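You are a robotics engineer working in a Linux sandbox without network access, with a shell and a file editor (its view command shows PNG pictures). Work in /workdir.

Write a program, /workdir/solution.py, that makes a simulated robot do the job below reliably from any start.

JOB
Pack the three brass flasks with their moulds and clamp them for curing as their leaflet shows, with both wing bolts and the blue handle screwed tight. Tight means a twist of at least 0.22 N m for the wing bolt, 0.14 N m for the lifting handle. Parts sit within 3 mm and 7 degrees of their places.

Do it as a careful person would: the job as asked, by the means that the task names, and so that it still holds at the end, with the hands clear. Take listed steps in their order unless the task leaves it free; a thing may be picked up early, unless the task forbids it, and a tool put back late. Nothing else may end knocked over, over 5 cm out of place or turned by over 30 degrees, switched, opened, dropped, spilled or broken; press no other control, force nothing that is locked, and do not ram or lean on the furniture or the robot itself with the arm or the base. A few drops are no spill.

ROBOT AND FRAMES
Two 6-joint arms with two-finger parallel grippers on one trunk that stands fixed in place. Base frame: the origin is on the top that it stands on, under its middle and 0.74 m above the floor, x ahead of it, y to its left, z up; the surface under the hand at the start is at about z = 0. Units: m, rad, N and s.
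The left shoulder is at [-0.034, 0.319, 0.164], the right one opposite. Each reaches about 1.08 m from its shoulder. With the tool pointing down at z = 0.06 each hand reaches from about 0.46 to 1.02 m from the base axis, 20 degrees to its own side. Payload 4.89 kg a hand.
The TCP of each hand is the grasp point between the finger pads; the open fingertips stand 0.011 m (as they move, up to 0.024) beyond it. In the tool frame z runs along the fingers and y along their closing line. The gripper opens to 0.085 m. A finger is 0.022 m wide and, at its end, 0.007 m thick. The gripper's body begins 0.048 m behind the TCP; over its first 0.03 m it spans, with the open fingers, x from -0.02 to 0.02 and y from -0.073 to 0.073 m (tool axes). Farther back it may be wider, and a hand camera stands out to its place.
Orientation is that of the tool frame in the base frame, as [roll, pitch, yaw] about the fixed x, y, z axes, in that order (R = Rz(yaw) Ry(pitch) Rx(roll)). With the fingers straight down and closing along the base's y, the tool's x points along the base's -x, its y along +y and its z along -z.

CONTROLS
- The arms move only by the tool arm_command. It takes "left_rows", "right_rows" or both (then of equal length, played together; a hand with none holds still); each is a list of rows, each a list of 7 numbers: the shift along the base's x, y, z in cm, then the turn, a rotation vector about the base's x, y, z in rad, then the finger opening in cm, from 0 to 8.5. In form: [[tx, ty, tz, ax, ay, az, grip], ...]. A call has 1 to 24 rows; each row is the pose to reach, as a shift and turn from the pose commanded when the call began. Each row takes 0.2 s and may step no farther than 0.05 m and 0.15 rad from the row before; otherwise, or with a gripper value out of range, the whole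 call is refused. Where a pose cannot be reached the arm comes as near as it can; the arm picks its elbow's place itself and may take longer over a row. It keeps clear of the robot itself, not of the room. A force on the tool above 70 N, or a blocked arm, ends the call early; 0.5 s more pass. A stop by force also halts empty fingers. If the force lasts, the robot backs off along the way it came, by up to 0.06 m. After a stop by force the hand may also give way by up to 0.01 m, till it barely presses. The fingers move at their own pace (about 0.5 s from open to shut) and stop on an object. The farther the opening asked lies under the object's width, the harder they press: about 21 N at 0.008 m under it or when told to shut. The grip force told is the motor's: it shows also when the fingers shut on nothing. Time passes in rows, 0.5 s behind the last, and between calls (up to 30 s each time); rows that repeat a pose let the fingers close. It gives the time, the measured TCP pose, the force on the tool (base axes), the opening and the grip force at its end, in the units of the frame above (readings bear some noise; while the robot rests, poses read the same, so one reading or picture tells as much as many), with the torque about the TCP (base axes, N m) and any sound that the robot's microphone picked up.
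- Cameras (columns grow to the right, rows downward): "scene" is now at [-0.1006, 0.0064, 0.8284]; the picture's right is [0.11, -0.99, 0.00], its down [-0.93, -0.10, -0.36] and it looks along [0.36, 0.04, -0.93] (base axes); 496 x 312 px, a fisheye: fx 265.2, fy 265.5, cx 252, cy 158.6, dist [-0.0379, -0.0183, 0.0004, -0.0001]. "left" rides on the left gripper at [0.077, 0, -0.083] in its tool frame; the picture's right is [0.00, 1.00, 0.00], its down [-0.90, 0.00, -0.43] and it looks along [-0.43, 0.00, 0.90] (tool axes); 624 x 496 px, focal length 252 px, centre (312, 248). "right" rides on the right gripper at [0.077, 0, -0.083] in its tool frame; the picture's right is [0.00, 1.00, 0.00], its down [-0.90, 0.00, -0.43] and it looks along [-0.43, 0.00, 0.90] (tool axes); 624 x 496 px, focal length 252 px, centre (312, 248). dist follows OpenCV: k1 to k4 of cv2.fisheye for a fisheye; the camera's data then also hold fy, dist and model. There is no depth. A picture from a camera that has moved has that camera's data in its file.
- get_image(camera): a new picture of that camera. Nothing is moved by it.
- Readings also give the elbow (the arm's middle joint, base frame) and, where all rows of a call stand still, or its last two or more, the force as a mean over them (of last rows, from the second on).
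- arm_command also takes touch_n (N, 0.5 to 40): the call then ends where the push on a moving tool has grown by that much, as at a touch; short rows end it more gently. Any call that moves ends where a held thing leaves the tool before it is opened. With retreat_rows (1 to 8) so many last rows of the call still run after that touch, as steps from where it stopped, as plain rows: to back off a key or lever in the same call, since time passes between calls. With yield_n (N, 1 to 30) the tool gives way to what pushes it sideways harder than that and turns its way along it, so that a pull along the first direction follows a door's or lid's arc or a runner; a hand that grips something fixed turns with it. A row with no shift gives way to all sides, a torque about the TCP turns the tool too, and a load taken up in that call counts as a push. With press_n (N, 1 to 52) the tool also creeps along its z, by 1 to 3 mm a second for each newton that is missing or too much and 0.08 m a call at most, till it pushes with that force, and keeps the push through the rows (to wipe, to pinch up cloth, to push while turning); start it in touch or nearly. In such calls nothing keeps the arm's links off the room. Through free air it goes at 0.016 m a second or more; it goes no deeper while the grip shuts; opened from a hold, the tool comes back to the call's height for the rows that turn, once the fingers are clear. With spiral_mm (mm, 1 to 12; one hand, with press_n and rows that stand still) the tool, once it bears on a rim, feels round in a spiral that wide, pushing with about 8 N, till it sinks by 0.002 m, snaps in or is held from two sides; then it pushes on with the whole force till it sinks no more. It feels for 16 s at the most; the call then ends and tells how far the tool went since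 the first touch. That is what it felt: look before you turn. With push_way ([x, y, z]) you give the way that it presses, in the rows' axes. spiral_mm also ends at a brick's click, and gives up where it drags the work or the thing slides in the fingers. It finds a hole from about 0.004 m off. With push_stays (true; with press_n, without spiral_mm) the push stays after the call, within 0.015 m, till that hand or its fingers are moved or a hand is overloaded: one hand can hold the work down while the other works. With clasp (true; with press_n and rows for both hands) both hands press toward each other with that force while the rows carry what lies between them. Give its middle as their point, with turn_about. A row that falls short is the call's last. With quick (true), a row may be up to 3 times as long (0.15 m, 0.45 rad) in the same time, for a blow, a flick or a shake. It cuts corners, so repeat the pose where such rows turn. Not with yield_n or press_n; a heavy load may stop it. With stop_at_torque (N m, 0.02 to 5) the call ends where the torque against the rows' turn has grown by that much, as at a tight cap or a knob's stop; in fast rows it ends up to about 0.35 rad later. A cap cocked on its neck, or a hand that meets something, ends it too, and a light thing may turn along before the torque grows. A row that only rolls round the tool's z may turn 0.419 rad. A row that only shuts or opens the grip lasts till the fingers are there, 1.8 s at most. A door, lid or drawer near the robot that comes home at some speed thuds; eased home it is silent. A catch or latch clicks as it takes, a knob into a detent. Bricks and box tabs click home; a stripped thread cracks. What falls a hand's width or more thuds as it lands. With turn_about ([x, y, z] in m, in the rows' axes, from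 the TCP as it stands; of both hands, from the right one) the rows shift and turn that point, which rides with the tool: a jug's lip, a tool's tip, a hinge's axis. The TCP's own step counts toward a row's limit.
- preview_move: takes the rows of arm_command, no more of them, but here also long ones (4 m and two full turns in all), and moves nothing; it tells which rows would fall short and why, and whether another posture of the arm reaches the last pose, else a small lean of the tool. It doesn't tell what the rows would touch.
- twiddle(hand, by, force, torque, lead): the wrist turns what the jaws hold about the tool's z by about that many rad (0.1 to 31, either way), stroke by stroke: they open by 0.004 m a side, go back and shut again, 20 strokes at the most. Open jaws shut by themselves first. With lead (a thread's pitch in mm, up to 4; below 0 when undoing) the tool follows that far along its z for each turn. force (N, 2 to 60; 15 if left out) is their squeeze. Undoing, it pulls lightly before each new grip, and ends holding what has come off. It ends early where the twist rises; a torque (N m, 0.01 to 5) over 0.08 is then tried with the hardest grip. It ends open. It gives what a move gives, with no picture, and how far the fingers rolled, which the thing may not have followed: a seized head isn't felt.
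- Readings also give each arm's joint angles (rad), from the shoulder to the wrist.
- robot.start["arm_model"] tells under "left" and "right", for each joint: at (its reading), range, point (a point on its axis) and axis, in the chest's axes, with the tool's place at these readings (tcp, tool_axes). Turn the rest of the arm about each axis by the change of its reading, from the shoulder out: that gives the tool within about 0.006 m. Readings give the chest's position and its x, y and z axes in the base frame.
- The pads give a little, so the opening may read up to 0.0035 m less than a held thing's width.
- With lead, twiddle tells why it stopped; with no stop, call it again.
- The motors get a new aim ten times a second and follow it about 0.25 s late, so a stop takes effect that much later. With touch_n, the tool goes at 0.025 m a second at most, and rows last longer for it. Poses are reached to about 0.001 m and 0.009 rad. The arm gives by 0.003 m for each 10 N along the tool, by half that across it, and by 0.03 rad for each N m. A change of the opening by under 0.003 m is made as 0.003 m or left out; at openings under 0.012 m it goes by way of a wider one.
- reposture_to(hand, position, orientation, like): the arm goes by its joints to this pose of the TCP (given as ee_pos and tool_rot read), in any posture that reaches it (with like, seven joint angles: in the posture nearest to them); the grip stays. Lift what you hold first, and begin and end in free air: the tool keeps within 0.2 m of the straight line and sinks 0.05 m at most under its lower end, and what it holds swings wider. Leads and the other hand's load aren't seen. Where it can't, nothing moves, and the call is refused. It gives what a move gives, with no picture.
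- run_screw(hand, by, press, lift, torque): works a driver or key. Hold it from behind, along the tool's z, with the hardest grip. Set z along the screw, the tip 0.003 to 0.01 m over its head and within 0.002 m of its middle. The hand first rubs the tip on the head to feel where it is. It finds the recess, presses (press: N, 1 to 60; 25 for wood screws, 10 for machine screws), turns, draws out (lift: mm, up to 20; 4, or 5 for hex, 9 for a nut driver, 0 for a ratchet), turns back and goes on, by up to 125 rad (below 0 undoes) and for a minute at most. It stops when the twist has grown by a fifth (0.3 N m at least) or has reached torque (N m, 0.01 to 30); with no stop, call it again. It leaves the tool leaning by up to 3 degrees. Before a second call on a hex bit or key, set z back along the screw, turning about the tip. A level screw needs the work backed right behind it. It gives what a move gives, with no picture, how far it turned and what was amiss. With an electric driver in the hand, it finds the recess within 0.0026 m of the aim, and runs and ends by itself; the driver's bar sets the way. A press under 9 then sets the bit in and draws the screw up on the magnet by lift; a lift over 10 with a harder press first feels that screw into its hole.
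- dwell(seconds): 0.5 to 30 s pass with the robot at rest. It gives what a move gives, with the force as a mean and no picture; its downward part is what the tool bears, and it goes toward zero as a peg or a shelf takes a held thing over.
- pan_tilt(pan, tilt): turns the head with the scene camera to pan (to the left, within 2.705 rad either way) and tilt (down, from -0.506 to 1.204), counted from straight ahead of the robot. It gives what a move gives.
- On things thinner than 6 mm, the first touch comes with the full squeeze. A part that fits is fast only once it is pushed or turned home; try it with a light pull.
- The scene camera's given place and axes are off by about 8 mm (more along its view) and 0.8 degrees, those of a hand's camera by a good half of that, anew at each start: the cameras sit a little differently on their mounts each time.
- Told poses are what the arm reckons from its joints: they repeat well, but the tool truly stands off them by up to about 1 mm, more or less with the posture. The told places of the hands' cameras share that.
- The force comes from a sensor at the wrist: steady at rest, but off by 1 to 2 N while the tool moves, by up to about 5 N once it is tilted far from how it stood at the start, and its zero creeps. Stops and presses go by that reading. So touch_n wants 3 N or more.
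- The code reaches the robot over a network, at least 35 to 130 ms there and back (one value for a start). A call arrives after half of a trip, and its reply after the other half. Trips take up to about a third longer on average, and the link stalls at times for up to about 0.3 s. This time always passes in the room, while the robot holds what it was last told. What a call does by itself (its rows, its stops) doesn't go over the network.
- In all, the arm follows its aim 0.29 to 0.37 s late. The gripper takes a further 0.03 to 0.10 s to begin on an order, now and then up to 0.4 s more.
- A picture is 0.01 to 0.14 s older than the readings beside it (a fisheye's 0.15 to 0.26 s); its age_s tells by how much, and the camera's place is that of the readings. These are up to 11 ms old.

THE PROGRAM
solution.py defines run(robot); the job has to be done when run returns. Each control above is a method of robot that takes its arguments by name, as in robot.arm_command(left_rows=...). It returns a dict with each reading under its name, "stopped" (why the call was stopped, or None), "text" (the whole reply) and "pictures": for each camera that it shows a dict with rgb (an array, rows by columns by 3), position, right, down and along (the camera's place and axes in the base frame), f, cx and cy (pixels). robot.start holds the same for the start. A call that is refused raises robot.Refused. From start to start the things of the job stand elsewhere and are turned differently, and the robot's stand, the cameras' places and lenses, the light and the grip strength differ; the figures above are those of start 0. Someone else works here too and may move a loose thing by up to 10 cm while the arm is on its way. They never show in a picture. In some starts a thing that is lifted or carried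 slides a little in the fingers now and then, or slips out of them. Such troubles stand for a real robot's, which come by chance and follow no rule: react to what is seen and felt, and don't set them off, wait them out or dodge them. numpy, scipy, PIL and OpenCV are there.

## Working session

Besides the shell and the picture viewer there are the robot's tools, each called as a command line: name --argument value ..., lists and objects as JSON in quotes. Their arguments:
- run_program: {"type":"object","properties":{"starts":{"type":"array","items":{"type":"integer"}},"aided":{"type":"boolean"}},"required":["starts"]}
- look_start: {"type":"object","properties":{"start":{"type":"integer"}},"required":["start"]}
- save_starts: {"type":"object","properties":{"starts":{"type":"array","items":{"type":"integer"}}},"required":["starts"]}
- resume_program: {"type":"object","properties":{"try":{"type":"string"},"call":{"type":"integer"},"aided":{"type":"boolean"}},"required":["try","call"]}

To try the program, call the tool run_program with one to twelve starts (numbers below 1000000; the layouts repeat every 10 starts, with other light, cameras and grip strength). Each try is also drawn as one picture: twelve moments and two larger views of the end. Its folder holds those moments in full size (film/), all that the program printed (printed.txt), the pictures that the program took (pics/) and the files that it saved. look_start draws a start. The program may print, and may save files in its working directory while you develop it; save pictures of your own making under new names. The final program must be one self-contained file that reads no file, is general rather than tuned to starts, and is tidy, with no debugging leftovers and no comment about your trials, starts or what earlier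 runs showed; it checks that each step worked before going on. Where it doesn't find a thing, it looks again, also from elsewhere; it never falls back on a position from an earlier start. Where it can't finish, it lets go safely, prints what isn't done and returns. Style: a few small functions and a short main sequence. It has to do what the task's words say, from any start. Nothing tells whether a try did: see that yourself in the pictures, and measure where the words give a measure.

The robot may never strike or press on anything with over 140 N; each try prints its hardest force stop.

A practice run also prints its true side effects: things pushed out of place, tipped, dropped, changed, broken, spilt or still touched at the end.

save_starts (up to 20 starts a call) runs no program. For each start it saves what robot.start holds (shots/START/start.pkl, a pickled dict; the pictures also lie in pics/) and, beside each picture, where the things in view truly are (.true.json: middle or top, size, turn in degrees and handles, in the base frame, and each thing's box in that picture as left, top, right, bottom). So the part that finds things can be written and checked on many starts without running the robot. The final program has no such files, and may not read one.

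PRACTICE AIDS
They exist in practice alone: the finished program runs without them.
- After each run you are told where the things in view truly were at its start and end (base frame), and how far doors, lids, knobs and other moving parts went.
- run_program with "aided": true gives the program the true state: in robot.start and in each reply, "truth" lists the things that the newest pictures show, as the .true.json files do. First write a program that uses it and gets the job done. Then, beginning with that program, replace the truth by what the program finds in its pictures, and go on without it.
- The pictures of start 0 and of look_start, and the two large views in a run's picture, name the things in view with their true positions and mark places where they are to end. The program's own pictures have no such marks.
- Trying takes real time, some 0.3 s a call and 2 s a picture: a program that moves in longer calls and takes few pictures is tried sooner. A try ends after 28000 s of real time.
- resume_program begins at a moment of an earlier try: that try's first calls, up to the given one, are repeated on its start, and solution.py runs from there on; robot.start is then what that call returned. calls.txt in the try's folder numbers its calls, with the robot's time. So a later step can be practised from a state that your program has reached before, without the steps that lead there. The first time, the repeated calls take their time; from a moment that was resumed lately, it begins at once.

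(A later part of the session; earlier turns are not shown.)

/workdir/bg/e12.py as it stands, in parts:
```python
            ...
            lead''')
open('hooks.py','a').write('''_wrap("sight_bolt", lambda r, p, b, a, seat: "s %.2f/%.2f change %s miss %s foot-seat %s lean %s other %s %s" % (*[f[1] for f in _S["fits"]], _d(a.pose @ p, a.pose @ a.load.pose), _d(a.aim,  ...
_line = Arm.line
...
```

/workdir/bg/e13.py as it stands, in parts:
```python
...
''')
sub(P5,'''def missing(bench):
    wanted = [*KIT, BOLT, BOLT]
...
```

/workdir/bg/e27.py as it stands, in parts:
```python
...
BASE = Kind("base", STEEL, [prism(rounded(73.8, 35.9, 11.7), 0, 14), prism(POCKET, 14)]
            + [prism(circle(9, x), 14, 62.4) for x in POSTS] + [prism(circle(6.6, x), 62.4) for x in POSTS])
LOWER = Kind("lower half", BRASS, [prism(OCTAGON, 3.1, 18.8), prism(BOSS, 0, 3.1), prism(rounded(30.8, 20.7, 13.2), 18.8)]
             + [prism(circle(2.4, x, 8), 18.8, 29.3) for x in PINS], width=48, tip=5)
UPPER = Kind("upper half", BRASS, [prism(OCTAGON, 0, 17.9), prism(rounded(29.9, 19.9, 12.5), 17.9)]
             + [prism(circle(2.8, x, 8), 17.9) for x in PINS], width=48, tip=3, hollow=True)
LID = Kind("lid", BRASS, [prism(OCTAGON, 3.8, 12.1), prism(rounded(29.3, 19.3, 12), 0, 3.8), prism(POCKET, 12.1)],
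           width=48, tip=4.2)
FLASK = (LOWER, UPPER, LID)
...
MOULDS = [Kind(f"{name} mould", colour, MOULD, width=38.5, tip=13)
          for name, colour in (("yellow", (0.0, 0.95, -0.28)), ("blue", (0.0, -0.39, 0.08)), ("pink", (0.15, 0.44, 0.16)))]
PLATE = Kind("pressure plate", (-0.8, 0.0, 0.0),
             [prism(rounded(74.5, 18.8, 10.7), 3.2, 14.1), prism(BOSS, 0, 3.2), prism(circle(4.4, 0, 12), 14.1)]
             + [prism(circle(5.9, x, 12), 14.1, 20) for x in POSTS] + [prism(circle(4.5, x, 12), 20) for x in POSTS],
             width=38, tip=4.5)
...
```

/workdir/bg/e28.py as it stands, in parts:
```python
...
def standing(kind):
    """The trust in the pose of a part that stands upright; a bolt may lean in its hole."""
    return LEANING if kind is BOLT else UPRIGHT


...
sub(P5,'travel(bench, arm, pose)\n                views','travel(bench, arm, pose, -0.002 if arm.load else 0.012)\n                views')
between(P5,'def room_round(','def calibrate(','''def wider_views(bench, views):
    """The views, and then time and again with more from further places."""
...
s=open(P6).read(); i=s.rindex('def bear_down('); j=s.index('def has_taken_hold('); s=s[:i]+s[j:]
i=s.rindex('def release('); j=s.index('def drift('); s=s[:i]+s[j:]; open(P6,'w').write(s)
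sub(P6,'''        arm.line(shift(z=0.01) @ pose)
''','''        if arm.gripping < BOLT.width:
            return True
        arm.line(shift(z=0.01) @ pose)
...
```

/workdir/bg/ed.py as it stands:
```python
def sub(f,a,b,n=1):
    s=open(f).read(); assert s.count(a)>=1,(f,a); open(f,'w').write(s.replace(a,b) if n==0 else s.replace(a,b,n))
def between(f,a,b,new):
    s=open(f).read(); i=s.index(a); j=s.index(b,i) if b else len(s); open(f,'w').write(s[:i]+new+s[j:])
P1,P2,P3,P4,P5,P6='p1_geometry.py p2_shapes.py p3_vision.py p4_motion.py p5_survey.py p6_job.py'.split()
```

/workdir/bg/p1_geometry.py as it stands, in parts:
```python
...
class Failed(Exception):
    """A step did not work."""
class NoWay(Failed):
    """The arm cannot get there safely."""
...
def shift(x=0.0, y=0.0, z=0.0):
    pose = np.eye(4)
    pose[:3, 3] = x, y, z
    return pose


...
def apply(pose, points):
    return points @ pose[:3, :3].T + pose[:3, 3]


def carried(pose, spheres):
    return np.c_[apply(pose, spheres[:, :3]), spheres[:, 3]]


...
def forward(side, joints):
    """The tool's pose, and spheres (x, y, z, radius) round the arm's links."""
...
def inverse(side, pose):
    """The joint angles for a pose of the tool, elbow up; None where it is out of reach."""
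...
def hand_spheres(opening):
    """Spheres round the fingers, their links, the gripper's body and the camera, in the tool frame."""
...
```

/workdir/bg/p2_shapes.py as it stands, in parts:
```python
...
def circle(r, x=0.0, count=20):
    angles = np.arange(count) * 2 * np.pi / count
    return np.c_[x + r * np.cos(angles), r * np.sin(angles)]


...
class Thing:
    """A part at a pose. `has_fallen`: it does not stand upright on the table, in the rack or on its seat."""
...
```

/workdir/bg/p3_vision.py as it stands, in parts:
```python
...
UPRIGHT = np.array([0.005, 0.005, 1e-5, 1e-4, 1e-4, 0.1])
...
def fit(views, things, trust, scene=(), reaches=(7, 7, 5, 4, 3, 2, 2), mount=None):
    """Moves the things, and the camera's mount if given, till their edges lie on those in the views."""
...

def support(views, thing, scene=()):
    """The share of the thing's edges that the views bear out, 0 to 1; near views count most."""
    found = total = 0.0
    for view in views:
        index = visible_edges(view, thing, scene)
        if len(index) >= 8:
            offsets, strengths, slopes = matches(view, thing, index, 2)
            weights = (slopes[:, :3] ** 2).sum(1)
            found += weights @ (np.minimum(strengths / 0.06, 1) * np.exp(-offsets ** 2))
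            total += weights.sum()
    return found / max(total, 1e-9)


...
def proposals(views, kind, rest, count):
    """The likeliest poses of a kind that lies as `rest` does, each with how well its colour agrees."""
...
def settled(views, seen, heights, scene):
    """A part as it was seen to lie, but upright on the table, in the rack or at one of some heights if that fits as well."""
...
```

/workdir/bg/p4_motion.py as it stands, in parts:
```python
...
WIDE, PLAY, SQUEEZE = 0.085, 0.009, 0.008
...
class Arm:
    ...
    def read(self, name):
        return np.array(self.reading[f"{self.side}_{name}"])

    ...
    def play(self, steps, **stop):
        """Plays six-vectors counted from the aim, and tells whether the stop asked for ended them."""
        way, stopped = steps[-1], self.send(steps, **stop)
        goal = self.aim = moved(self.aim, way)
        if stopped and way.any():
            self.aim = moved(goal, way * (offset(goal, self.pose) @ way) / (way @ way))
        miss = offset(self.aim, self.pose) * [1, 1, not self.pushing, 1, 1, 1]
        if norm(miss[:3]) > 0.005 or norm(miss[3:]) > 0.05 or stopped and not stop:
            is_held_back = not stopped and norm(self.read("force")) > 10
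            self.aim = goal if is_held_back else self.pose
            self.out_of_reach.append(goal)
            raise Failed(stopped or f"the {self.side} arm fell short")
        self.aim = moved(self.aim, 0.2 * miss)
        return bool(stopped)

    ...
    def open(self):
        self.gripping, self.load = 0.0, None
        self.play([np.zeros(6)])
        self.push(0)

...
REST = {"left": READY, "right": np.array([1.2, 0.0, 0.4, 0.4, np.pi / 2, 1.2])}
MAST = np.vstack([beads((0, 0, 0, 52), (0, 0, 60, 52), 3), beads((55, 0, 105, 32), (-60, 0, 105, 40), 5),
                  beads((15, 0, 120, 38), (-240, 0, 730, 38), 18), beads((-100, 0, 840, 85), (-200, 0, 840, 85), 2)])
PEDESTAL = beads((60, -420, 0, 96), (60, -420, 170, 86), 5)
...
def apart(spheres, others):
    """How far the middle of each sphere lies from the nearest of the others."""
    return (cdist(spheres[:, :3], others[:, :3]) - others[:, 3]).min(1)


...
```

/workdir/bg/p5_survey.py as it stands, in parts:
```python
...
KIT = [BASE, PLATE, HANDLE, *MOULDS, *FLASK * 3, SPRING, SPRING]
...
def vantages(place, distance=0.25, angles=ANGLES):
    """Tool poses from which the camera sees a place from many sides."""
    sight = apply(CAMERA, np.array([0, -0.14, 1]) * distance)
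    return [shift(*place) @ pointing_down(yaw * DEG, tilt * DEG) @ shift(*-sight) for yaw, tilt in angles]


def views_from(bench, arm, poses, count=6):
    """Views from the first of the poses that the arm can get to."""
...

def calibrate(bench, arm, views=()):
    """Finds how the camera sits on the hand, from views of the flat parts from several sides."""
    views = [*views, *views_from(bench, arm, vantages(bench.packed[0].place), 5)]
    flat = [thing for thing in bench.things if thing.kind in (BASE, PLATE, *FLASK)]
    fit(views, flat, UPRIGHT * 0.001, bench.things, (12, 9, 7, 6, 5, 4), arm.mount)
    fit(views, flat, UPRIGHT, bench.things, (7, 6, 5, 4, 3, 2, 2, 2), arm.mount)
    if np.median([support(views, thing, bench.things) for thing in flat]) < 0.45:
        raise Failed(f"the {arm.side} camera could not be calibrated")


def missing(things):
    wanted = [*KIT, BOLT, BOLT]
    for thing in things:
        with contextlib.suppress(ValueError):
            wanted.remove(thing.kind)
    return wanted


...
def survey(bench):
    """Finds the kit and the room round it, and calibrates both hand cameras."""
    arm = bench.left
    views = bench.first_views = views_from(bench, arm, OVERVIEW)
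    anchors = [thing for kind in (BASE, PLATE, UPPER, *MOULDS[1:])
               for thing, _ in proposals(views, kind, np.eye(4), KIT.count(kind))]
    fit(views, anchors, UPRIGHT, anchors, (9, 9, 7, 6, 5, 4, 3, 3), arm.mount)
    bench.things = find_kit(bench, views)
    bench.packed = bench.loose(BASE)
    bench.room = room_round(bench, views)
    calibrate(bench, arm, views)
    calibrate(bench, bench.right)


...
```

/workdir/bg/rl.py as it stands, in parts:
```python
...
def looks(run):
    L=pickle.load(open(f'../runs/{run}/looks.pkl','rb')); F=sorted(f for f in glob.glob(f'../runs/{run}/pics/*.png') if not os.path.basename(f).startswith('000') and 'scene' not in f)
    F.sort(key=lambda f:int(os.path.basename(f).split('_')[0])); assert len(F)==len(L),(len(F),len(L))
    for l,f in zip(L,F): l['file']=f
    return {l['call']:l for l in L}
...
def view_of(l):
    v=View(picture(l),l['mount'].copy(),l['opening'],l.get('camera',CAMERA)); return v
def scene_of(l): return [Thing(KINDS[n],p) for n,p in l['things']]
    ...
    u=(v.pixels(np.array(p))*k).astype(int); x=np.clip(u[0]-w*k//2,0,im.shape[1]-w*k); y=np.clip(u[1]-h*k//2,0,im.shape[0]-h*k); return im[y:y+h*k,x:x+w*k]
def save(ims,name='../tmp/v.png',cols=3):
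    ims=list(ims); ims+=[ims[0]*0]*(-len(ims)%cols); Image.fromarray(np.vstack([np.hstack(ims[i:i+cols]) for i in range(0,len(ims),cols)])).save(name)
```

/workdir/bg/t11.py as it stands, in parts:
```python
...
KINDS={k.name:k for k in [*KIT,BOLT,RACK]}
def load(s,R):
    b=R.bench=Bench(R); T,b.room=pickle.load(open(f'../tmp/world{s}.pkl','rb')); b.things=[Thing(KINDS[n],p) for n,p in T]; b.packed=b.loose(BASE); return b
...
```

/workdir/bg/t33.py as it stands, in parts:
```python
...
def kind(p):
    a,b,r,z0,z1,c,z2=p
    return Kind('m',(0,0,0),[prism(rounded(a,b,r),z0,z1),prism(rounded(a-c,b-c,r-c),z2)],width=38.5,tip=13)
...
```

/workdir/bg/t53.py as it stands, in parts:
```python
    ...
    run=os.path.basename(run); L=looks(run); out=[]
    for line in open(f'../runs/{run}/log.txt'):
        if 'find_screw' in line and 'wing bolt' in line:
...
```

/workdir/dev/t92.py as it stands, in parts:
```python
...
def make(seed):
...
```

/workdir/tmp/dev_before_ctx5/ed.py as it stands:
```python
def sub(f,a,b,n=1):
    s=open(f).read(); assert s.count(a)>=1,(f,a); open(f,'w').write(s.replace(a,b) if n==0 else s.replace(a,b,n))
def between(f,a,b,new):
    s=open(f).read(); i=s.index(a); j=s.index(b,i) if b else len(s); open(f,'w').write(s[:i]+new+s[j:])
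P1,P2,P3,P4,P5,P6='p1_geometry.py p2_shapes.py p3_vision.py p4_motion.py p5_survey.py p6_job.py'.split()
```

```bash
cd /workdir/dev; ls ../shots | tr '\n' ' '; cat > t94.py <<'EOF'
from rl import *
import sys
np.set_printoptions(precision=1,suppress=True,linewidth=250)
for run in sys.argv[1:]:
    L=looks(run); log=open(f'../runs/{run}/log.txt').read().splitlines()
    c=[int(l.split()[0]) for l in log if 'calibrate' in l]
    if len(c)<2: continue
    kl=[k for k in sorted(L) if k<=c[0]]; kr=[k for k in sorted(L) if c[0]<k<=c[1]]
    things=scene_of(L[kr[0]]); flat=[t for t in things if t.kind in (BASE,PLATE,*FLASK)]
    for name,ks,ci in (('L',kl,0),('R',kr,1)):
        m=np.array(eval(','.join([l for l in log if 'calibrate' in l][ci].split('[')[1].replace(']','').split())))/1000
        V=[view_of(L[k]) for k in ks]
        for v in V: v.mount=m
        if name=='R': fit(V,flat,UPRIGHT,things,(3,2,2))
        out=[]
        def sc(): return '%.2f/%.2f'%(np.median([support(V,t,things) for t in flat]),min(np.median([s for t in flat if (s:=support([v],t,things))>0] or [1]) for v in V))
        out.append(sc()); P=np.array([t.place for t in flat])
        for i in range(3):
            b=m.copy(); fit(V, flat, UPRIGHT, things, (12,12,9,9,7, 6, 5, 4, 3, 2, 2, 2), m)
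            out.append('%s d%.1f p%.1f'%(sc(),np.abs(m-b).max()*1000,np.abs(np.array([t.place for t in flat])-P).max()*1000))
        print(run,name,len(V),' | '.join(out),m*1000,flush=True)
EOF
ls -d ../runs/041_* ../runs/045_* | xargs -n1 basename | xargs -P2 -n11 python3 t94.py 2>&1 | sort
```

```text
0 1 100 101 102 103 104 105 106 107 108 109 110 111 112 113 114 115 116 117 118 119 2 3 4 42 44 5 6 7 8 9 041_start40 L 11 0.77/0.70 | 0.77/0.70 d0.0 p0.0 | 0.77/0.70 d0.0 p0.0 | 0.77/0.70 d0.0 p0.0 [ 3.7 -2.6  0.6 -7.5 10.8 -7.8  1.6]
041_start40 R 4 0.70/0.69 | 0.70/0.69 d0.1 p0.3 | 0.70/0.69 d0.0 p0.4 | 0.70/0.68 d0.0 p0.4 [-2.8 -4.1  1.6  0.9 -2.6 -8.   0.2]
041_start41 L 11 0.77/0.74 | 0.77/0.74 d0.0 p0.0 | 0.77/0.74 d0.0 p0.0 | 0.77/0.74 d0.0 p0.0 [ -0.5  -1.2   7.9  -0.4   7.3 -11.7   1.4]
041_start41 R 4 0.72/0.68 | 0.75/0.73 d0.1 p1.0 | 0.75/0.73 d0.0 p1.0 | 0.75/0.73 d0.0 p1.2 [ 1.2  5.4 -0.8  1.3 -1.1 -7.1 -0. ]
041_start43 L 11 0.75/0.67 | 0.76/0.69 d0.0 p0.0 | 0.77/0.69 d0.0 p0.0 | 0.77/0.68 d0.0 p0.0 [-0.   3.5  0.2  3.7  6.   0.7  1.3]
041_start43 R 4 0.72/0.74 | 0.78/0.74 d0.0 p0.9 | 0.78/0.74 d0.0 p0.8 | 0.78/0.74 d0.0 p0.9 [-1.2 -1.1 -9.3 -7.7 -0.2  6.4  0.1]
041_start45 L 11 0.78/0.71 | 0.78/0.72 d0.0 p0.0 | 0.78/0.72 d0.0 p0.0 | 0.78/0.72 d0.0 p0.0 [ 1.   1.7 -5.5 -7.7 -1.6  0.   1.3]
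041_start45 R 4 0.65/0.61 | 0.75/0.71 d0.0 p2.9 | 0.75/0.71 d0.0 p2.9 | 0.75/0.71 d0.0 p2.9 [ 2.4 -1.7 -6.  -1.6  1.7  0.3  0.2]
041_start46 L 11 0.75/0.63 | 0.75/0.63 d0.1 p0.0 | 0.75/0.64 d0.0 p0.0 | 0.75/0.64 d0.0 p0.0 [-2.7 -1.  -5.  -1.  -0.9 -3.6  0.9]
041_start46 R 5 0.77/0.75 | 0.77/0.76 d0.0 p0.1 | 0.77/0.76 d0.0 p0.1 | 0.77/0.76 d0.0 p0.1 [-3.   7.5 -8.3  2.1 -6.9  8.6  0.6]
041_start47 L 11 0.75/0.67 | 0.75/0.68 d0.1 p0.0 | 0.75/0.68 d0.0 p0.0 | 0.75/0.68 d0.0 p0.0 [ 1.1 -0.6 -6.1  0.9  7.5 -5.   1.7]
041_start47 R 4 0.71/0.69 | 0.71/0.71 d0.3 p3.3 | 0.71/0.71 d0.1 p4.0 | 0.72/0.71 d0.0 p5.6 [-4.3  1.5 -5.8  1.   8.3  2.5  0.1]
041_start48 L 11 0.79/0.75 | 0.79/0.74 d0.0 p0.0 | 0.79/0.74 d0.0 p0.0 | 0.79/0.75 d0.0 p0.0 [ 2.7 -4.3 15.5 -5.4  1.9 -7.5  2.4]
041_start48 R 5 0.73/0.69 | 0.76/0.75 d0.1 p0.9 | 0.76/0.75 d0.0 p0.9 | 0.76/0.75 d0.0 p0.9 [-2.6 -1.8 -5.2 -3.1 -2.8 -7.4 -0.2]
041_start49 L 11 0.79/0.76 | 0.78/0.76 d0.0 p0.0 | 0.78/0.76 d0.0 p0.0 | 0.78/0.76 d0.0 p0.0 [-5.6 -5.4  3.9 -1.6  6.9 -1.8  1.1]
041_start49 R 4 0.81/0.80 | 0.81/0.80 d0.1 p1.0 | 0.81/0.81 d0.0 p1.5 | 0.81/0.81 d0.0 p1.6 [  1.5  -0.2 -11.7  -4.2   8.2   1.1  -0.2]
045_start42 L 11 0.80/0.72 | 0.80/0.73 d0.0 p0.0 | 0.80/0.73 d0.0 p0.0 | 0.80/0.73 d0.0 p0.0 [  1.3  -1.5 -14.8  -4.8  -4.5   6.4   2. ]
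045_start42 R 4 0.45/0.39 | 0.78/0.79 d18.1 p2.3 | 0.79/0.79 d0.0 p2.4 | 0.79/0.79 d0.0 p2.4 [-4.7  0.7  8.5 -8.5 -3.   5.6  0.3]
045_start44 L 11 0.75/0.70 | 0.75/0.71 d0.0 p0.0 | 0.75/0.71 d0.0 p0.0 | 0.75/0.71 d0.0 p0.0 [ -1.7  -0.3 -11.7   2.4   2.1  -4.1   2.1]
045_start44 R 4 0.66/0.63 | 0.68/0.66 d0.0 p0.9 | 0.68/0.65 d0.0 p0.9 | 0.68/0.65 d0.0 p0.9 [  1.8   0.9   1.    2.7   5.5 -12.9  -0.1]
045_start46 L 11 0.76/0.62 | 0.75/0.62 d0.0 p0.0 | 0.76/0.62 d0.0 p0.0 | 0.76/0.62 d0.0 p0.0 [-2.7 -0.7 -5.2 -0.9 -1.2 -3.   0.4]
045_start46 R 5 0.77/0.75 | 0.78/0.75 d0.2 p0.3 | 0.78/0.75 d0.0 p0.3 | 0.78/0.75 d0.0 p0.3 [-2.7  7.4 -8.5  1.7 -8.  10.7  0.4]
045_start50 L 11 0.78/0.75 | 0.78/0.75 d0.0 p0.0 | 0.78/0.75 d0.0 p0.0 | 0.78/0.75 d0.0 p0.0 [ 2.5 -3.  13.7  0.3 -4.   0.3  0.9]
045_start50 R 4 0.76/0.73 | 0.73/0.71 d0.1 p7.3 | 0.73/0.71 d0.0 p9.4 | 0.73/0.71 d0.0 p9.6 [ -3.9  -0.3  -0.7  -1.8   1.3 -10.1   0.3]
045_start51 L 11 0.61/0.37 | 0.73/0.68 d2.2 p1.2 | 0.73/0.68 d0.0 p1.3 | 0.73/0.68 d0.0 p1.3 [ 7.5  0.1  2.9 -5.7 10.2 -8.3  1.3]
045_start51 R 4 0.77/0.76 | 0.77/0.76 d0.2 p15.5 | 0.77/0.76 d0.1 p16.5 | 0.77/0.76 d0.0 p16.6 [-3.1  2.6 -0.5 -2.7  0.2 -3.5  0.1]
045_start52 L 11 0.81/0.78 | 0.82/0.78 d0.0 p0.0 | 0.82/0.78 d0.0 p0.0 | 0.82/0.78 d0.0 p0.0 [-1.9  0.1  3.2  6.7  2.4 -1.9  1. ]
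045_start52 R 4 0.82/0.80 | 0.82/0.80 d0.1 p0.6 | 0.82/0.81 d0.0 p0.6 | 0.82/0.81 d0.0 p0.6 [ 0.   0.2 -4.7  2.4  3.5  1.9  0.1]
045_start53 L 11 0.79/0.78 | 0.79/0.78 d0.0 p0.0 | 0.79/0.78 d0.0 p0.0 | 0.79/0.78 d0.0 p0.0 [-2.3 -0.3 -0.8  8.6  0.9  1.5  0.9]
045_start53 R 4 0.76/0.75 | 0.76/0.75 d0.1 p0.9 | 0.76/0.75 d0.0 p0.9 | 0.76/0.75 d0.0 p0.9 [-3.1  0.5  1.7 -3.6 -2.9 -0.2  0.1]
045_start55 L 11 0.71/0.62 | 0.71/0.62 d0.1 p0.0 | 0.71/0.62 d0.0 p0.0 | 0.71/0.62 d0.0 p0.0 [ 0.1 -1.6 -5.1 -3.9 -6.6 -3.1  1.2]
045_start55 R 4 0.80/0.75 | 0.80/0.75 d0.0 p0.4 | 0.80/0.75 d0.0 p0.4 | 0.80/0.75 d0.0 p0.4 [ 4.4 -1.2  3.5 -8.7  2.3 -6.5 -0. ]
045_start56 L 11 0.80/0.77 | 0.80/0.77 d0.0 p0.0 | 0.80/0.77 d0.0 p0.0 | 0.80/0.77 d0.0 p0.0 [-2.2  0.   1.3 -4.7 -7.3 10.2  1.3]
045_start56 R 5 0.71/0.65 | 0.73/0.68 d0.1 p0.4 | 0.73/0.68 d0.0 p0.4 | 0.73/0.68 d0.1 p0.4 [-1.6  1.3 -2.3 -1.9 -7.7 -5.7  0.6]
045_start57 L 11 0.75/0.69 | 0.75/0.68 d0.0 p0.0 | 0.75/0.68 d0.0 p0.0 | 0.75/0.68 d0.0 p0.0 [-2.  -5.4 -7.6 -2.  -0.8 -1.8  1.4]
045_start57 R 4 0.69/0.70 | 0.79/0.80 d0.1 p2.5 | 0.79/0.79 d0.0 p2.5 | 0.79/0.79 d0.0 p2.5 [-2.3 -4.2 -8.9 -2.2 -4.2  4.5  0.2]
045_start58 L 11 0.82/0.78 | 0.82/0.79 d0.0 p0.0 | 0.82/0.79 d0.0 p0.0 | 0.82/0.79 d0.0 p0.0 [ 0.2 -5.7  4.   2.2  6.3  0.2  1.1]
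045_start58 R 5 0.78/0.75 | 0.78/0.78 d0.1 p1.1 | 0.78/0.78 d0.0 p1.1 | 0.78/0.78 d0.0 p1.1 [  1.    1.1 -15.1 -11.5   0.5   3.8   0.1]
045_start59 L 11 0.77/0.76 | 0.76/0.76 d0.0 p0.0 | 0.76/0.76 d0.0 p0.0 | 0.76/0.76 d0.0 p0.0 [-2.8 -1.4 -6.7  3.2  0.7  8.8  1.9]
045_start59 R 4 0.78/0.74 | 0.79/0.76 d0.2 p4.6 | 0.79/0.76 d0.0 p7.1 | 0.79/0.76 d0.1 p8.0 [  0.1  -2.4  -5.1 -10.8   0.9  -5.1   0.2]
```

```bash
cd /workdir/dev; cat > t95.py <<'EOF'
from rl import *
import sys,copy
np.set_printoptions(precision=1,suppress=True,linewidth=250)
def settle(views,things,scene,mount,R=(12,12,9,9,7,6,5,4,3,2,2)):
    for n in range(5):
        b=mount.copy(); fit(views,things,UPRIGHT,scene,R,mount)
        if np.abs(mount-b).max()<0.0005: break
    return n+1
for run in sys.argv[1:]:
    try: L=looks(run)
    except Exception as e: print(run,'ERR',e); continue
    log=open(f'../runs/{run}/log.txt').read().splitlines()
    c=[int(l.split()[0]) for l in log if 'calibrate' in l]
    if len(c)<2: continue
    kl=[k for k in sorted(L) if k<=c[0]]; kr=[k for k in sorted(L) if c[0]<k<=c[1]]
    m0=np.array(eval(','.join([l for l in log if 'calibrate' in l][0].split('[')[1].replace(']','').split())))/1000
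    things=scene_of(L[kr[0]]); flat=[t for t in things if t.kind in (BASE,PLATE,*FLASK)]
    m=np.zeros(7); V=[view_of(dict(L[k],mount=m)) for k in kl]
    for v in V: v.mount=m
    views=V[:6]
    A=[thing for kind in (BASE, PLATE, UPPER, *MOULDS[1:]) for thing, _ in proposals(views, kind, np.eye(4), KIT.count(kind))]
    a=[copy.copy(t) for t in A]; fit(views, a, UPRIGHT, a, (9, 9, 7, 6, 5, 4, 3, 3), m); old=m.copy(); so=np.median([support(views,t,a) for t in a])
    m[:]=0; a=[copy.copy(t) for t in A]; n=settle(views,a,a,m); new=m.copy(); sn=np.median([support(views,t,a) for t in a])
    n2=settle(V,flat,things,m); sf=np.median([support(V,t,things) for t in flat])
    out='%s old %.2f d%.1f new %.2f d%.1f n%d final %.2f n%d dlog %.1f'%(run,so,np.abs(old-m).max()*1000,sn,np.abs(new-m).max()*1000,n,sf,n2,np.abs(m0-m).max()*1000)
    m=np.zeros(7); V=[view_of(dict(L[k],mount=m)) for k in kr]
    for v in V: v.mount=m
    fit(V, flat, UPRIGHT * 0.001, things, (12, 9, 7, 6, 5, 4), m); n=settle(V,flat,things,m)
    print(out,'| R %.2f n%d'%(np.median([support(V,t,things) for t in flat]),n),flush=True)
EOF
for r in ../runs/0[3-4]*; do [ -f $r/looks.pkl ] && grep -q "calibrate right" $r/log.txt && basename $r; done | awk -F_ '{a[$2]=$0} END{for(k in a) print a[k]}' | sort > ../tmp/cal_runs.txt; wc -l ../tmp/cal_runs.txt; cat ../tmp/cal_runs.txt | timeout 570 xargs -P2 -n5 python3 t95.py 2>&1 | sort
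```

```text
40 ../tmp/cal_runs.txt
031_start14 old 0.76 d0.4 new 0.77 d0.3 n2 final 0.75 n1 dlog 0.0 | R 0.68 n2
031_start18 old 0.73 d1.8 new 0.73 d1.7 n2 final 0.72 n2 dlog 0.1 | R 0.75 n2
031_start19 old 0.67 d1.5 new 0.66 d1.5 n2 final 0.64 n2 dlog 0.1 | R 0.71 n2
031_start21 old 0.69 d1.1 new 0.70 d1.3 n2 final 0.69 n2 dlog 0.0 | R 0.79 n2
031_start22 old 0.78 d1.2 new 0.78 d1.3 n2 final 0.76 n2 dlog 0.1 | R 0.75 n2
031_start23 old 0.75 d2.0 new 0.75 d1.8 n2 final 0.72 n2 dlog 0.1 | R 0.76 n2
031_start24 old 0.73 d1.7 new 0.73 d1.6 n2 final 0.70 n2 dlog 0.4 | R 0.71 n2
031_start25 old 0.83 d2.0 new 0.83 d1.9 n2 final 0.77 n2 dlog 0.1 | R 0.78 n2
031_start26 old 0.82 d1.0 new 0.82 d0.8 n2 final 0.79 n2 dlog 0.0 | R 0.82 n2
031_start27 old 0.74 d1.0 new 0.74 d0.9 n2 final 0.72 n2 dlog 0.1 | R 0.77 n2
031_start28 old 0.78 d2.7 new 0.79 d2.8 n2 final 0.79 n2 dlog 0.0 | R 0.76 n2
031_start29 old 0.68 d2.7 new 0.68 d2.5 n2 final 0.67 n2 dlog 0.1 | R 0.77 n2
032_start30 old 0.78 d2.7 new 0.78 d2.7 n2 final 0.76 n2 dlog 0.0 | R 0.78 n2
032_start31 old 0.82 d1.6 new 0.83 d1.6 n2 final 0.79 n2 dlog 0.0 | R 0.74 n2
032_start32 old 0.78 d1.4 new 0.78 d1.4 n2 final 0.76 n2 dlog 0.0 | R 0.67 n2
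032_start33 old 0.67 d1.4 new 0.67 d1.1 n2 final 0.65 n2 dlog 0.1 | R 0.78 n2
032_start34 old 0.76 d1.4 new 0.75 d1.2 n2 final 0.74 n2 dlog 0.1 | R 0.68 n2
032_start35 old 0.79 d2.1 new 0.79 d2.1 n2 final 0.77 n2 dlog 0.1 | R 0.77 n2
032_start37 old 0.79 d3.1 new 0.80 d3.1 n2 final 0.76 n2 dlog 0.1 | R 0.79 n2
032_start38 old 0.70 d0.7 new 0.70 d0.6 n2 final 0.68 n2 dlog 0.1 | R 0.74 n2
032_start39 old 0.82 d1.9 new 0.82 d1.8 n2 final 0.78 n2 dlog 0.1 | R 0.77 n2
041_start40 old 0.76 d1.5 new 0.77 d1.6 n2 final 0.76 n2 dlog 0.0 | R 0.70 n2
041_start41 old 0.79 d0.7 new 0.80 d0.6 n2 final 0.77 n2 dlog 0.0 | R 0.76 n2
041_start43 old 0.78 d1.0 new 0.79 d1.1 n2 final 0.77 n2 dlog 0.1 | R 0.78 n2
041_start45 old 0.80 d1.5 new 0.80 d1.4 n2 final 0.78 n2 dlog 0.1 | R 0.75 n2
041_start47 old 0.77 d2.4 new 0.77 d2.3 n2 final 0.75 n2 dlog 0.1 | R 0.71 n2
041_start48 old 0.79 d3.6 new 0.80 d3.4 n2 final 0.79 n2 dlog 0.1 | R 0.76 n2
041_start49 old 0.80 d1.5 new 0.81 d1.5 n2 final 0.78 n2 dlog 0.0 | R 0.81 n2
045_start42 old 0.82 d1.2 new 0.83 d1.2 n2 final 0.79 n2 dlog 0.0 | R 0.78 n2
045_start44 old 0.79 d1.3 new 0.79 d1.4 n2 final 0.75 n2 dlog 0.1 | R 0.68 n2
045_start46 old 0.77 d1.9 new 0.77 d1.7 n2 final 0.75 n2 dlog 0.1 | R 0.78 n2
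045_start50 old 0.78 d3.8 new 0.81 d1.7 n2 final 0.78 n2 dlog 0.1 | R 0.73 n2
045_start51 old 0.62 d5.4 new 0.77 d2.3 n2 final 0.72 n2 dlog 2.2 | R 0.77 n2
045_start52 old 0.83 d0.9 new 0.83 d0.9 n2 final 0.81 n2 dlog 0.0 | R 0.82 n2
045_start53 old 0.82 d0.8 new 0.82 d0.8 n2 final 0.79 n2 dlog 0.1 | R 0.76 n2
045_start55 old 0.69 d2.2 new 0.69 d2.2 n2 final 0.71 n2 dlog 0.1 | R 0.80 n2
045_start56 old 0.84 d1.4 new 0.84 d1.3 n2 final 0.80 n2 dlog 0.0 | R 0.73 n2
045_start57 old 0.78 d3.7 new 0.78 d3.7 n2 final 0.75 n2 dlog 0.1 | R 0.79 n2
045_start58 old 0.81 d1.2 new 0.82 d1.1 n2 final 0.82 n2 dlog 0.1 | R 0.77 n2
045_start59 old 0.80 d3.2 new 0.80 d3.1 n2 final 0.76 n2 dlog 0.1 | R 0.79 n2
```

```bash
cd /workdir/runs/045_start52; grep -v "refit\|sight_load\|set_down" log.txt | cut -c1-330 | head -70
```

```text
  16   26.0 recognise 6 views, missing []
  26   59.9 calibrate left [-1.9  0.1  3.2  6.7  2.4 -1.9  1. ]
  41   97.2 calibrate right [ 0.   0.2 -4.7  2.4  3.5  1.8  0.1]
  41   97.2 == lower half
  50  119.0 take lower half left cost 4.3 tilt 8 aside 0 w 0.0481 g 30.8
  58  131.3 insert lower half on seat [ 0.4  0.7 -0.8] on base [ 0.4  0.7 -0.8]
  58  131.3 == yellow mould
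  64  142.2 take yellow mould left cost 0.1 tilt 1 aside 0 w 0.0384 g 30.7
  71  153.4 insert yellow mould on seat [ 0.1  0.1 -0. ] on base [ 0.3  0.4 -0.3]
  71  153.4 == upper half
  77  163.3 take upper half left cost 0.2 tilt 1 aside 0 w 0.0481 g 30.5
  78  165.2    ! left stopped in row 5 (left hand): the held thing left the tool; the commanded pose is now the measured one [] [-0.5, -0.3, -0.1]
  78  165.2    play failed: the left hand does not hold its part miss [ -4.  -29.7 -11.5  -0.2   0.2   4.4] F [-0.5 -0.3 -0.1] at [ 283.7 -190.1  133. ] q [1.01, 0.45, 1.58, 2.03, 1.57, 2.35] 
  78  165.2 insert  upper half  FAILED the left hand does not hold its part
  78  165.2 == recover
 109  239.5 examine upper half 4 views 0.77 at [ 257.7 -236.7   17.6] tilt 16 
 109  239.5 find_again upper half from [ 251.2 -293.3    0. ] to [ 256.7 -234.5    9. ] tilt 16 fallen True 
 109  239.5 recover [('handl', [461.0, -402.0, 27.0], 0), ('upper', [257.0, -234.0, 9.0], 16)]
 109  239.5 == upper half
 115  271.8 take upper half left cost 0.3 tilt 1 aside 0 w 0.0481 g 30.4
 122  282.3 insert upper half on seat [ 0.3  0.1 -0.3] on base [ 0.4  0.4 -0.6]
 122  282.3 == lid
 128  293.9    ! left stopped in row 5 (left hand): the held thing left the tool; the commanded pose is now the measured one [] [0.3, 1.9, -0.6]
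 128  293.9    play failed: the left hand does not hold its part miss [ 0.   0.4  0.1  0.1 -0.  -0.1] F [ 0.3  1.9 -0.6] at [ 230.3 -446.7   82.9] q [1.07, 0.9, 1.21, 2.53, 1.0, 2.26] 
 128  293.9 take  lid  FAILED the left hand does not hold its part
 128  293.9 insert  lid  FAILED the left hand does not hold its part
 128  293.9 == recover
 158  363.8    ! left  ["left hand out of reach, approached as far as the arm can: row 3 (row 3: the arm would meet the robot's body; short by 0.015 m and 0.0 rad)"] [-0.2, 0.1, -0.1]
 158  363.8    play failed: the left arm fell short miss [-5.3 16.1 41.7 -0.1  0.2  0. ] F [-0.2  0.1 -0.1] at [ 211.8 -423.3  235.9] q [1.24, 1.05, 0.26, 1.31, 1.57, -0.34] 
 158  363.8 find_again  lid  FAILED the left arm fell short
 158  363.8 recover  FAILED the left arm fell short
 158  363.8 == recover
 187  430.5    ! left  ["left hand out of reach, approached as far as the arm can: row 3 (row 3: the arm would meet the robot's body; short by 0.016 m and 0.0 rad)"] [-0.4, 0.0, 0.2]
 187  430.5    play failed: the left arm fell short miss [-5.8 16.3 42.5  0.1  0.1  0.1] F [-0.4  0.   0.2] at [ 211.3 -423.1  236.6] q [1.24, 1.05, 0.24, 1.3, 1.57, -0.33] 
 187  430.5 find_again  lid  FAILED the left arm fell short
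 187  430.5 recover  FAILED the left arm fell short
 187  430.5 == recover
 215  496.0    ! left  ["left hand out of reach, approached as far as the arm can: row 3 (row 3: the arm would meet the robot's body; short by 0.016 m and 0.0 rad)"] [-0.2, 0.4, 0.0]
 215  496.0    play failed: the left arm fell short miss [-5.4 17.  42.7  0.2  0.2 -0.1] F [-0.2  0.4  0. ] at [ 211.6 -422.7  236.6] q [1.24, 1.06, 0.24, 1.29, 1.57, -0.34] 
 215  496.0 find_again  lid  FAILED the left arm fell short
 215  496.0 recover  FAILED the left arm fell short
 215  496.0 == recover
 244  561.9    ! left  ["left hand out of reach, approached as far as the arm can: row 3 (row 3: the arm would meet the robot's body; short by 0.018 m and 0.0 rad)"] [-0.5, 0.1, 0.6]
 244  561.9    play failed: the left arm fell short miss [-5.4 17.3 43.9  0.  -0.1  0.2] F [-0.5  0.1  0.6] at [ 211.6 -422.3  238. ] q [1.24, 1.04, 0.26, 1.31, 1.57, -0.33] 
 244  561.9 find_again  lid  FAILED the left arm fell short
 244  561.9 recover  FAILED the left arm fell short
 244  561.9 == recover
 274  628.8    ! left  ["left hand out of reach, approached as far as the arm can: row 3 (row 3: the arm would meet the robot's body; short by 0.014 m and 0.0 rad)"] [-0.4, 0.1, 0.4]
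 274  628.8    play failed: the left arm fell short miss [-5.2 15.7 39.8 -0.2  0.2 -0.1] F [-0.4  0.1  0.4] at [ 211.7 -423.8  234. ] q [1.23, 1.04, 0.28, 1.32, 1.57, -0.34] 
 274  628.8 find_again  lid  FAILED the left arm fell short
 274  628.8 recover  FAILED the left arm fell short
 274  628.8 == recover
 305  694.1    ! left  ["left hand out of reach, approached as far as the arm can: row 3 (row 3: the arm would meet the robot's body; short by 0.012 m and 0.0 rad)"] [-0.5, 0.1, 0.5]
 305  694.1    play failed: the left arm fell short miss [-5.6 15.3 38.9 -0.1  0.   0.1] F [-0.5  0.1  0.5] at [ 211.4 -424.2  233.1] q [1.24, 1.05, 0.26, 1.32, 1.57, -0.33] 
 305  694.1 find_again  lid  FAILED the left arm fell short
 305  694.1 recover  FAILED the left arm fell short
 305  694.1 == recover
 334  756.1    ! left  ["left hand out of reach, approached as far as the arm can: row 3 (row 3: the arm would meet the robot's body; short by 0.014 m and 0.0 rad)"] [-0.4, 0.1, 0.6]
 334  756.1    play failed: the left arm fell short miss [-5.3 15.7 40.3 -0.1 -0.1  0. ] F [-0.4  0.1  0.6] at [ 211.8 -423.7  234.6] q [1.24, 1.05, 0.26, 1.31, 1.57, -0.34] 
 334  756.1 find_again  lid  FAILED the left arm fell short
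 334  756.1 recover  FAILED the left arm fell short
 336  758.0 end
```

```bash
cd /workdir/dev; cat > t96.py <<'EOF'
from rl import *
np.set_printoptions(precision=3,suppress=True,linewidth=250)
q=np.array([1.24,1.05,0.26,1.31,1.57,-0.34])
tool,links=forward('left',q); print(tool)
for nm,T in (('at',tool),('goal',shift(.0053,-.0161,-.0417)@tool)):
    j=inverse('left',T); print(nm,j)
    if j is None: continue
    tool2,links=forward('left',j); hand=carried(tool2,hand_spheres(WIDE)); own=np.vstack([hand,links])
    t2,l2=forward('right',REST['right'])
    for n,S in (('mast',MAST),('ped',PEDESTAL),('links',l2),('hand',carried(t2,hand_spheres(WIDE)))):
        g=apart(own,S)-own[:,3]; k=g.argmin(); print(' ',n,'%.3f'%g[k],k,len(hand),own[k], S[(cdist(own[k:k+1,:3],S[:,:3])-S[:,3]).argmin()])
EOF
python3 t96.py; grep -h "would meet" ../runs/0[2-4]*/log.txt | cut -c1-220 | sort | uniq -c | sort -rn | head -20; grep -l "would meet" ../runs/0[2-4]*/log.txt
```

```text
[[ 0.009  1.    -0.001  0.208]
 [ 1.    -0.009 -0.    -0.425]
 [-0.    -0.001 -1.     0.235]
 [ 0.     0.     0.     1.   ]]
at [ 1.24  1.05  0.26  1.31  1.57 -0.34]
  mast 0.024 123 108 [0.038 0.023 0.375 0.06 ] [-0.075  0.     0.335  0.038]
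  ped 0.026 48 108 [ 0.157 -0.418  0.235  0.005] [ 0.06  -0.42   0.17   0.086]
  links 0.082 6 108 [ 0.209 -0.425  0.495  0.042] [ 0.051 -0.416  0.589  0.06 ]
  hand 0.246 138 108 [ 0.17  -0.311  0.477  0.042] [ 0.035 -0.182  0.7    0.004]
goal None
      1  958 2176.3    ! left  ["left hand out of reach, approached as far as the arm can: row 2 (row 2: the arm would meet the robot's body; short by 0.031 m and 0.017 rad)"] [-0.6, -0.2, 0.5]
      1  931 2122.2    ! left  ["left hand out of reach, approached as far as the arm can: row 2 (row 2: the arm would meet the robot's body; short by 0.031 m and 0.017 rad)"] [-0.9, -0.3, 0.6]
      1  334  756.1    ! left  ["left hand out of reach, approached as far as the arm can: row 3 (row 3: the arm would meet the robot's body; short by 0.014 m and 0.0 rad)"] [-0.4, 0.1, 0.6]
      1  305  694.1    ! left  ["left hand out of reach, approached as far as the arm can: row 3 (row 3: the arm would meet the robot's body; short by 0.012 m and 0.0 rad)"] [-0.5, 0.1, 0.5]
      1  274  628.8    ! left  ["left hand out of reach, approached as far as the arm can: row 3 (row 3: the arm would meet the robot's body; short by 0.014 m and 0.0 rad)"] [-0.4, 0.1, 0.4]
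      1  244  561.9    ! left  ["left hand out of reach, approached as far as the arm can: row 3 (row 3: the arm would meet the robot's body; short by 0.018 m and 0.0 rad)"] [-0.5, 0.1, 0.6]
      1  215  496.0    ! left  ["left hand out of reach, approached as far as the arm can: row 3 (row 3: the arm would meet the robot's body; short by 0.016 m and 0.0 rad)"] [-0.2, 0.4, 0.0]
      1  197  416.6    ! right  ["right hand out of reach, approached as far as the arm can: row 1 (row 1: the arm would meet the robot's body; short by 0.02 m and 0.0 rad)"] [-0.5, -0.1, -0.7]
      1  187  430.5    ! left  ["left hand out of reach, approached as far as the arm can: row 3 (row 3: the arm would meet the robot's body; short by 0.016 m and 0.0 rad)"] [-0.4, 0.0, 0.2]
      1  172  358.9    ! right  ["right hand out of reach, approached as far as the arm can: row 1 (row 1: the arm would meet the robot's body; short by 0.02 m and 0.0 rad)"] [-1.1, -0.2, -0.7]
      1  158  363.8    ! left  ["left hand out of reach, approached as far as the arm can: row 3 (row 3: the arm would meet the robot's body; short by 0.015 m and 0.0 rad)"] [-0.2, 0.1, -0.1]
      1  151  310.9    ! left  ["left hand out of reach, approached as far as the arm can: row 1 (row 1: the arm would meet the robot's body; short by 0.021 m and 0.0 rad)"] [-0.4, 0.0, -0.1]
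      1  131  269.1    ! left  ["left hand out of reach, approached as far as the arm can: row 1 (row 1: the arm would meet the robot's body; short by 0.021 m and 0.0 rad)"] [-0.8, -0.2, -0.4]
      1  109  226.5    ! left  ["left hand out of reach, approached as far as the arm can: row 1 (row 1: the arm would meet the robot's body; short by 0.007 m and 0.0 rad)"] [-0.7, -0.3, -0.4]
      1   92  198.8    ! left  ["left hand out of reach, approached as far as the arm can: row 1 (row 1: the arm would meet the robot's body; short by 0.015 m and 0.0 rad)"] [-0.7, -0.7, 1.8]
      1   90  187.5    ! left  ["left hand out of reach, approached as far as the arm can: row 1 (row 1: the arm would meet the robot's body; short by 0.02 m and 0.0 rad)"] [-0.8, -0.2, -0.6]
      1   57  134.7    ! left  ["left hand out of reach, approached as far as the arm can: row 17 (row 17: the arm would meet the robot's body; short by 0.007 m and 0.017 rad)"] [-0.1, 0.0, 0.5]
../runs/022_start0/log.txt
../runs/022_start7/log.txt
../runs/032_start33/log.txt
../runs/040_start14/log.txt
../runs/045_start52/log.txt
```

```bash
cd /workdir/dev; mkdir -p old/e43; cp p[1-6]_*.py old/e43/; cat > e44.py <<'EOF'
from ed import *
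sub(P3,'''def support(views''','''def fit_mount(views, things, scene, mount):
    """Fits a camera's mount together with some things, over and over till it has settled."""
    for _ in range(5):
        before = mount.copy()
        fit(views, things, UPRIGHT, scene, (12, 12, 9, 9, 7, 6, 5, 4, 3, 2, 2), mount)
        if np.abs(mount - before).max() < 0.0005:
            break


def support(views''')
between(P5,'def calibrate(','def missing(','''def calibrate(bench, arm, views=()):
    """Finds how the camera sits on the hand, from views of the flat parts from several sides; gives all the views."""
    views = [*views, *views_from(bench, arm, vantages(bench.packed[0].place), 5)]
    scene = [copy.copy(thing) for thing in bench.things]
    flat = [thing for thing in scene if thing.kind in (BASE, PLATE, *FLASK)]
    fit(views, flat, UPRIGHT * 0.001, scene, (12, 9, 7, 6, 5, 4), arm.mount)
    fit_mount(views, flat, scene, arm.mount)
    if np.median([support(views, thing, scene) for thing in flat]) < 0.5:
        arm.mount[:] = 0
        raise Failed(f"the {arm.side} camera could not be calibrated")
    return views


''')
sub(P5,'''    fit(views, anchors, UPRIGHT, anchors, (9, 9, 7, 6, 5, 4, 3, 3), arm.mount)
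''','''    fit_mount(views, anchors, anchors, arm.mount)
''')
sub(P5,'''    calibrate(bench, arm, views)
''','''    views = calibrate(bench, arm, views)
    for thing in bench.things:
        fit(views, [thing], standing(thing.kind), bench.things)
''')
sub(P4,'''            raise Failed(stopped or f"the {self.side} arm fell short")
''','''            raise Failed(stopped or "the hand is held back") if stopped or is_held_back else NoWay("the arm fell short")
''')
EOF
python3 e44.py; cat t10.py | head -60; cat t92.py; grep FAIL ../tmp/syn1.txt | cut -c1-260
```

```text
from t9 import *
def why(sp,q,h):
    if q is None: print('unreachable'); return
    tool,links=forward(sp.side,q); hand=carried(tool,h); own=np.vstack([hand,links])
    H=np.maximum(sp.solids[...,:3]@own[:,:3].T+sp.solids[...,3:],0); g=np.hypot(H[:,:20].max(1),H[:,20:].max(1))/own[:,3]
    i,j=np.unravel_index(g.argmin(),g.shape); a=apart(own,sp.spheres)/own[:,3]; c=apart(hand,np.vstack([sp.pedestal,links[:20]]))/hand[:,3]
    k=a.argmin(); print('solid',i,'sphere',j,'of',len(hand),own[j],'%.2f'%g.min(),'| spheres %.2f'%a.min(),own[k],sp.spheres[(cdist(own[k:k+1,:3],sp.spheres[:,:3])-sp.spheres[:,3]).argmin()],'| self %.2f'%c.min())
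if __name__=='__main__':
    b=Bench(Fake(0)); travel(b,b.left,OVERVIEW[0]); sp=Space(b,b.right); h=b.right.hand
    for f in np.linspace(0,1,5): why(sp,READY*(1-f)+f*REST['right'],h)
from t11 import *
import contextlib,io
def world(s):
    T,room=pickle.load(open(f'../tmp/world{s}.pkl','rb')); m=shift(y=.2 if s==6 else 0)
    return [Thing(KINDS[n],m@p) for n,p in T],[r@inv(m) for r in room]
W=[world(s) for s in range(10)]
def gap(a,b): return cdist(a.points[::2,:2],b.points[::2,:2]).min() if norm((a.place-b.place)[:2])>.03 else 0
def room_gap(t,room):
    P=np.c_[t.points[:,:2],0*t.points[:,0],1+0*t.points[:,0]]
    return min((r@P.T).max(0).min() for r in room[1:3])
def foot_gap(t,dy): return min(norm(t.points[:,:2]+[0,dy]-[.06,-.42],axis=1).min()-.075,norm(t.points[:,:2]+[0,dy],axis=1).min()-.05)
def make(seed):
    rng=np.random.default_rng(seed); dy=rng.choice([0,0,0,0,-.2,-.1]); things0,room=W[rng.integers(10)]
    while 1:
        things=[]
        rack=[t for t in W[rng.integers(10)][0] if t.kind in (RACK,HANDLE,BOLT)]; c=rack[0].place*[1,1,0]
        m=shift(*c+np.r_[rng.normal(size=2)*.01,0])@turn('z',rng.normal()*.2)@shift(*-c); things=[Thing(t.kind,m@t.pose) for t in rack]
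        if min(room_gap(t,room) for t in things)<.015: continue
        for kind in [k for k in KIT if k is not HANDLE]:
            for _ in range(300):
                src=[t for t in W[rng.integers(10)][0] if t.kind is kind]; t=src[rng.integers(len(src))]
                t=Thing(kind,shift(*rng.normal(size=2)*.008)@t.pose@turn('z',rng.normal()*.1))
                if room_gap(t,room)>.015 and foot_gap(t,dy)>.018 and all(gap(t,o)>(.02 if BASE in (kind,o.kind) else .017) for o in things): things.append(t); break
            else: break
        else:
            m=shift(y=dy); return [Thing(t.kind,m@t.pose) for t in things],[r@inv(m) for r in room],dy
if __name__=='__main__':
  if len(sys.argv)==1:
    for things,room in W:
        T=[t for t in things if t.kind not in IN_RACK]
        print('gap %.0f base %.0f room %.0f foot %.0f'%(1000*min(gap(a,b) for a,b in itertools.combinations(T,2)),1000*min(gap(a,b) for a in T for b in T if a.kind is BASE and b is not a),1000*min(room_gap(t,room) for t in T),1000*min(foot_gap(t,-.2*(things is W[6][0])) for t in T)))
    sys.exit()
  stub()
  for s in map(int,sys.argv[1:]):
    R=Fake(s%10); b=R.bench=Bench(R); b.things,b.room,dy=make(s); b.packed=b.loose(BASE); b.room[-1]=fence(b); out.clear(); t0=time.time(); f=io.StringIO()
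    try:
        with contextlib.redirect_stdout(f): lib.survey(b); persist(b,pack_and_clamp,lib.recover)
        res='ok'
    except Failed as e: res='FAIL '+f.getvalue().splitlines()[-1]
    print(s,dy,res,'t %.0f cpu %.0f'%(R.t,time.time()-t0),' '.join(out),flush=True)
3 -0.2 FAIL Looking again: there is no room to take the upper half. t 256 cpu 591 rv3 low yel upp-24 lidRx12 low blu upp lidR-32 low pin
8 -0.2 FAIL Looking again: there is no room to take the upper half. t 240 cpu 339 rv5 low yel-8 upp+24 lidR+8 low blu upp lidR+16(19) low pin
10 -0.2 FAIL Looking again: there is no room to take the lid. t 237 cpu 153 rv5 low+24 yel upp+32 lidR low blu upp-24 lidR+40x12(7) lidR-40x-12(7) lid+16 low pin upp
17 -0.2 FAIL Looking again: there is no room to turn the wing bolt. t 481 cpu 47 rv6 low yel upp-32(9) lidR low blu upp-24 lidR-40 low pin upp lid-24 pre spr spr-8 hanR(7) turn:l sv120,60,180 winR side-105 winR+24 side+40 turn:l
22 -0.2 FAIL Looking again: there is no room to take the upper half. t 246 cpu 235 rv5 low yel upp-16 lidR low blu upp lidR(19) low pin
32 -0.1 FAIL Looking again: there is no room to take the upper half. t 232 cpu 229 rv6 low yel upp-24 lid+40(23) low blu upp lidR+16 low pin
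39 -0.1 FAIL Looking again: there is no room to take the lid. t 225 cpu 142 rv6 low yel upp-32x-12^(8) lidR low blu upp lid low pin upp
44 -0.2 FAIL Looking again: there is no room to take the upper half. t 235 cpu 265 rv5 low yel upp-16 lidR low blu upp lidR+16s(9) low pin
45 -0.1 FAIL Looking again: the right arm finds no free way. t 161 cpu 57 rv5 low yel upp lid+32 low blu upp DRAWr[-0.026 -0.045  0.   ] yaw129 tilt15 lid+40(8) lid+40(8) lid+40(8) lid+40(8) lid+40(8) lid+40(8) lid+40(8)
```

```bash
cd /workdir/dev; cat > t97.py <<'EOF'
from t92 import *
from PIL import Image
def top(things,room,label,K=520):
    im=np.full((int(.62*K),int(1.05*K),3),255,'u1')
    px=lambda p:np.int32(np.c_[(.28-p[:,1])*K,(.58-p[:,0])*K])
    X,Y=np.meshgrid(.58-np.arange(im.shape[0])/K,.28-np.arange(im.shape[1])/K,indexing='ij')
    P=np.dstack([X,Y,0*X+.005,0*X+1])
    for r in room[1:3]: im[(P@r.T).max(2)<0]=200
    for c,r in (((.06,-.42),.075),((0,0),.05)): cv2.circle(im,px(np.array([c]))[0].tolist(),int(r*K),(120,120,120),-1)
    for t in things:
        col={LOWER:(200,150,0),UPPER:(255,0,0),LID:(0,150,0),BASE:(0,0,0),PLATE:(0,0,200)}.get(t.kind,(150,0,150))
        cv2.polylines(im,[cv2.convexHull(px(apply(t.pose,t.kind.body.reshape(-1,3))))],True,col,1,cv2.LINE_AA)
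    cv2.putText(im,label,(5,20),0,.6,(0,0,0),1); return im
if __name__=='__main__':
    ims=[top(*make(int(s))[:2],s) if s[0]!='w' else top([Thing(KINDS[n],p) for n,p in pickle.load(open(f'../tmp/world{s[1:]}.pkl','rb'))[0]],pickle.load(open(f'../tmp/world{s[1:]}.pkl','rb'))[1],s) for s in sys.argv[1:]]
    ims+=[ims[0]*0]*(-len(ims)%3); Image.fromarray(np.vstack([np.hstack(ims[i:i+3]) for i in range(0,len(ims),3)])).save('../tmp/v.png')
EOF
python3 t97.py 3 8 10 22 32 39 44 17 45 w6 w0 w4
```

```text
(no output)
```

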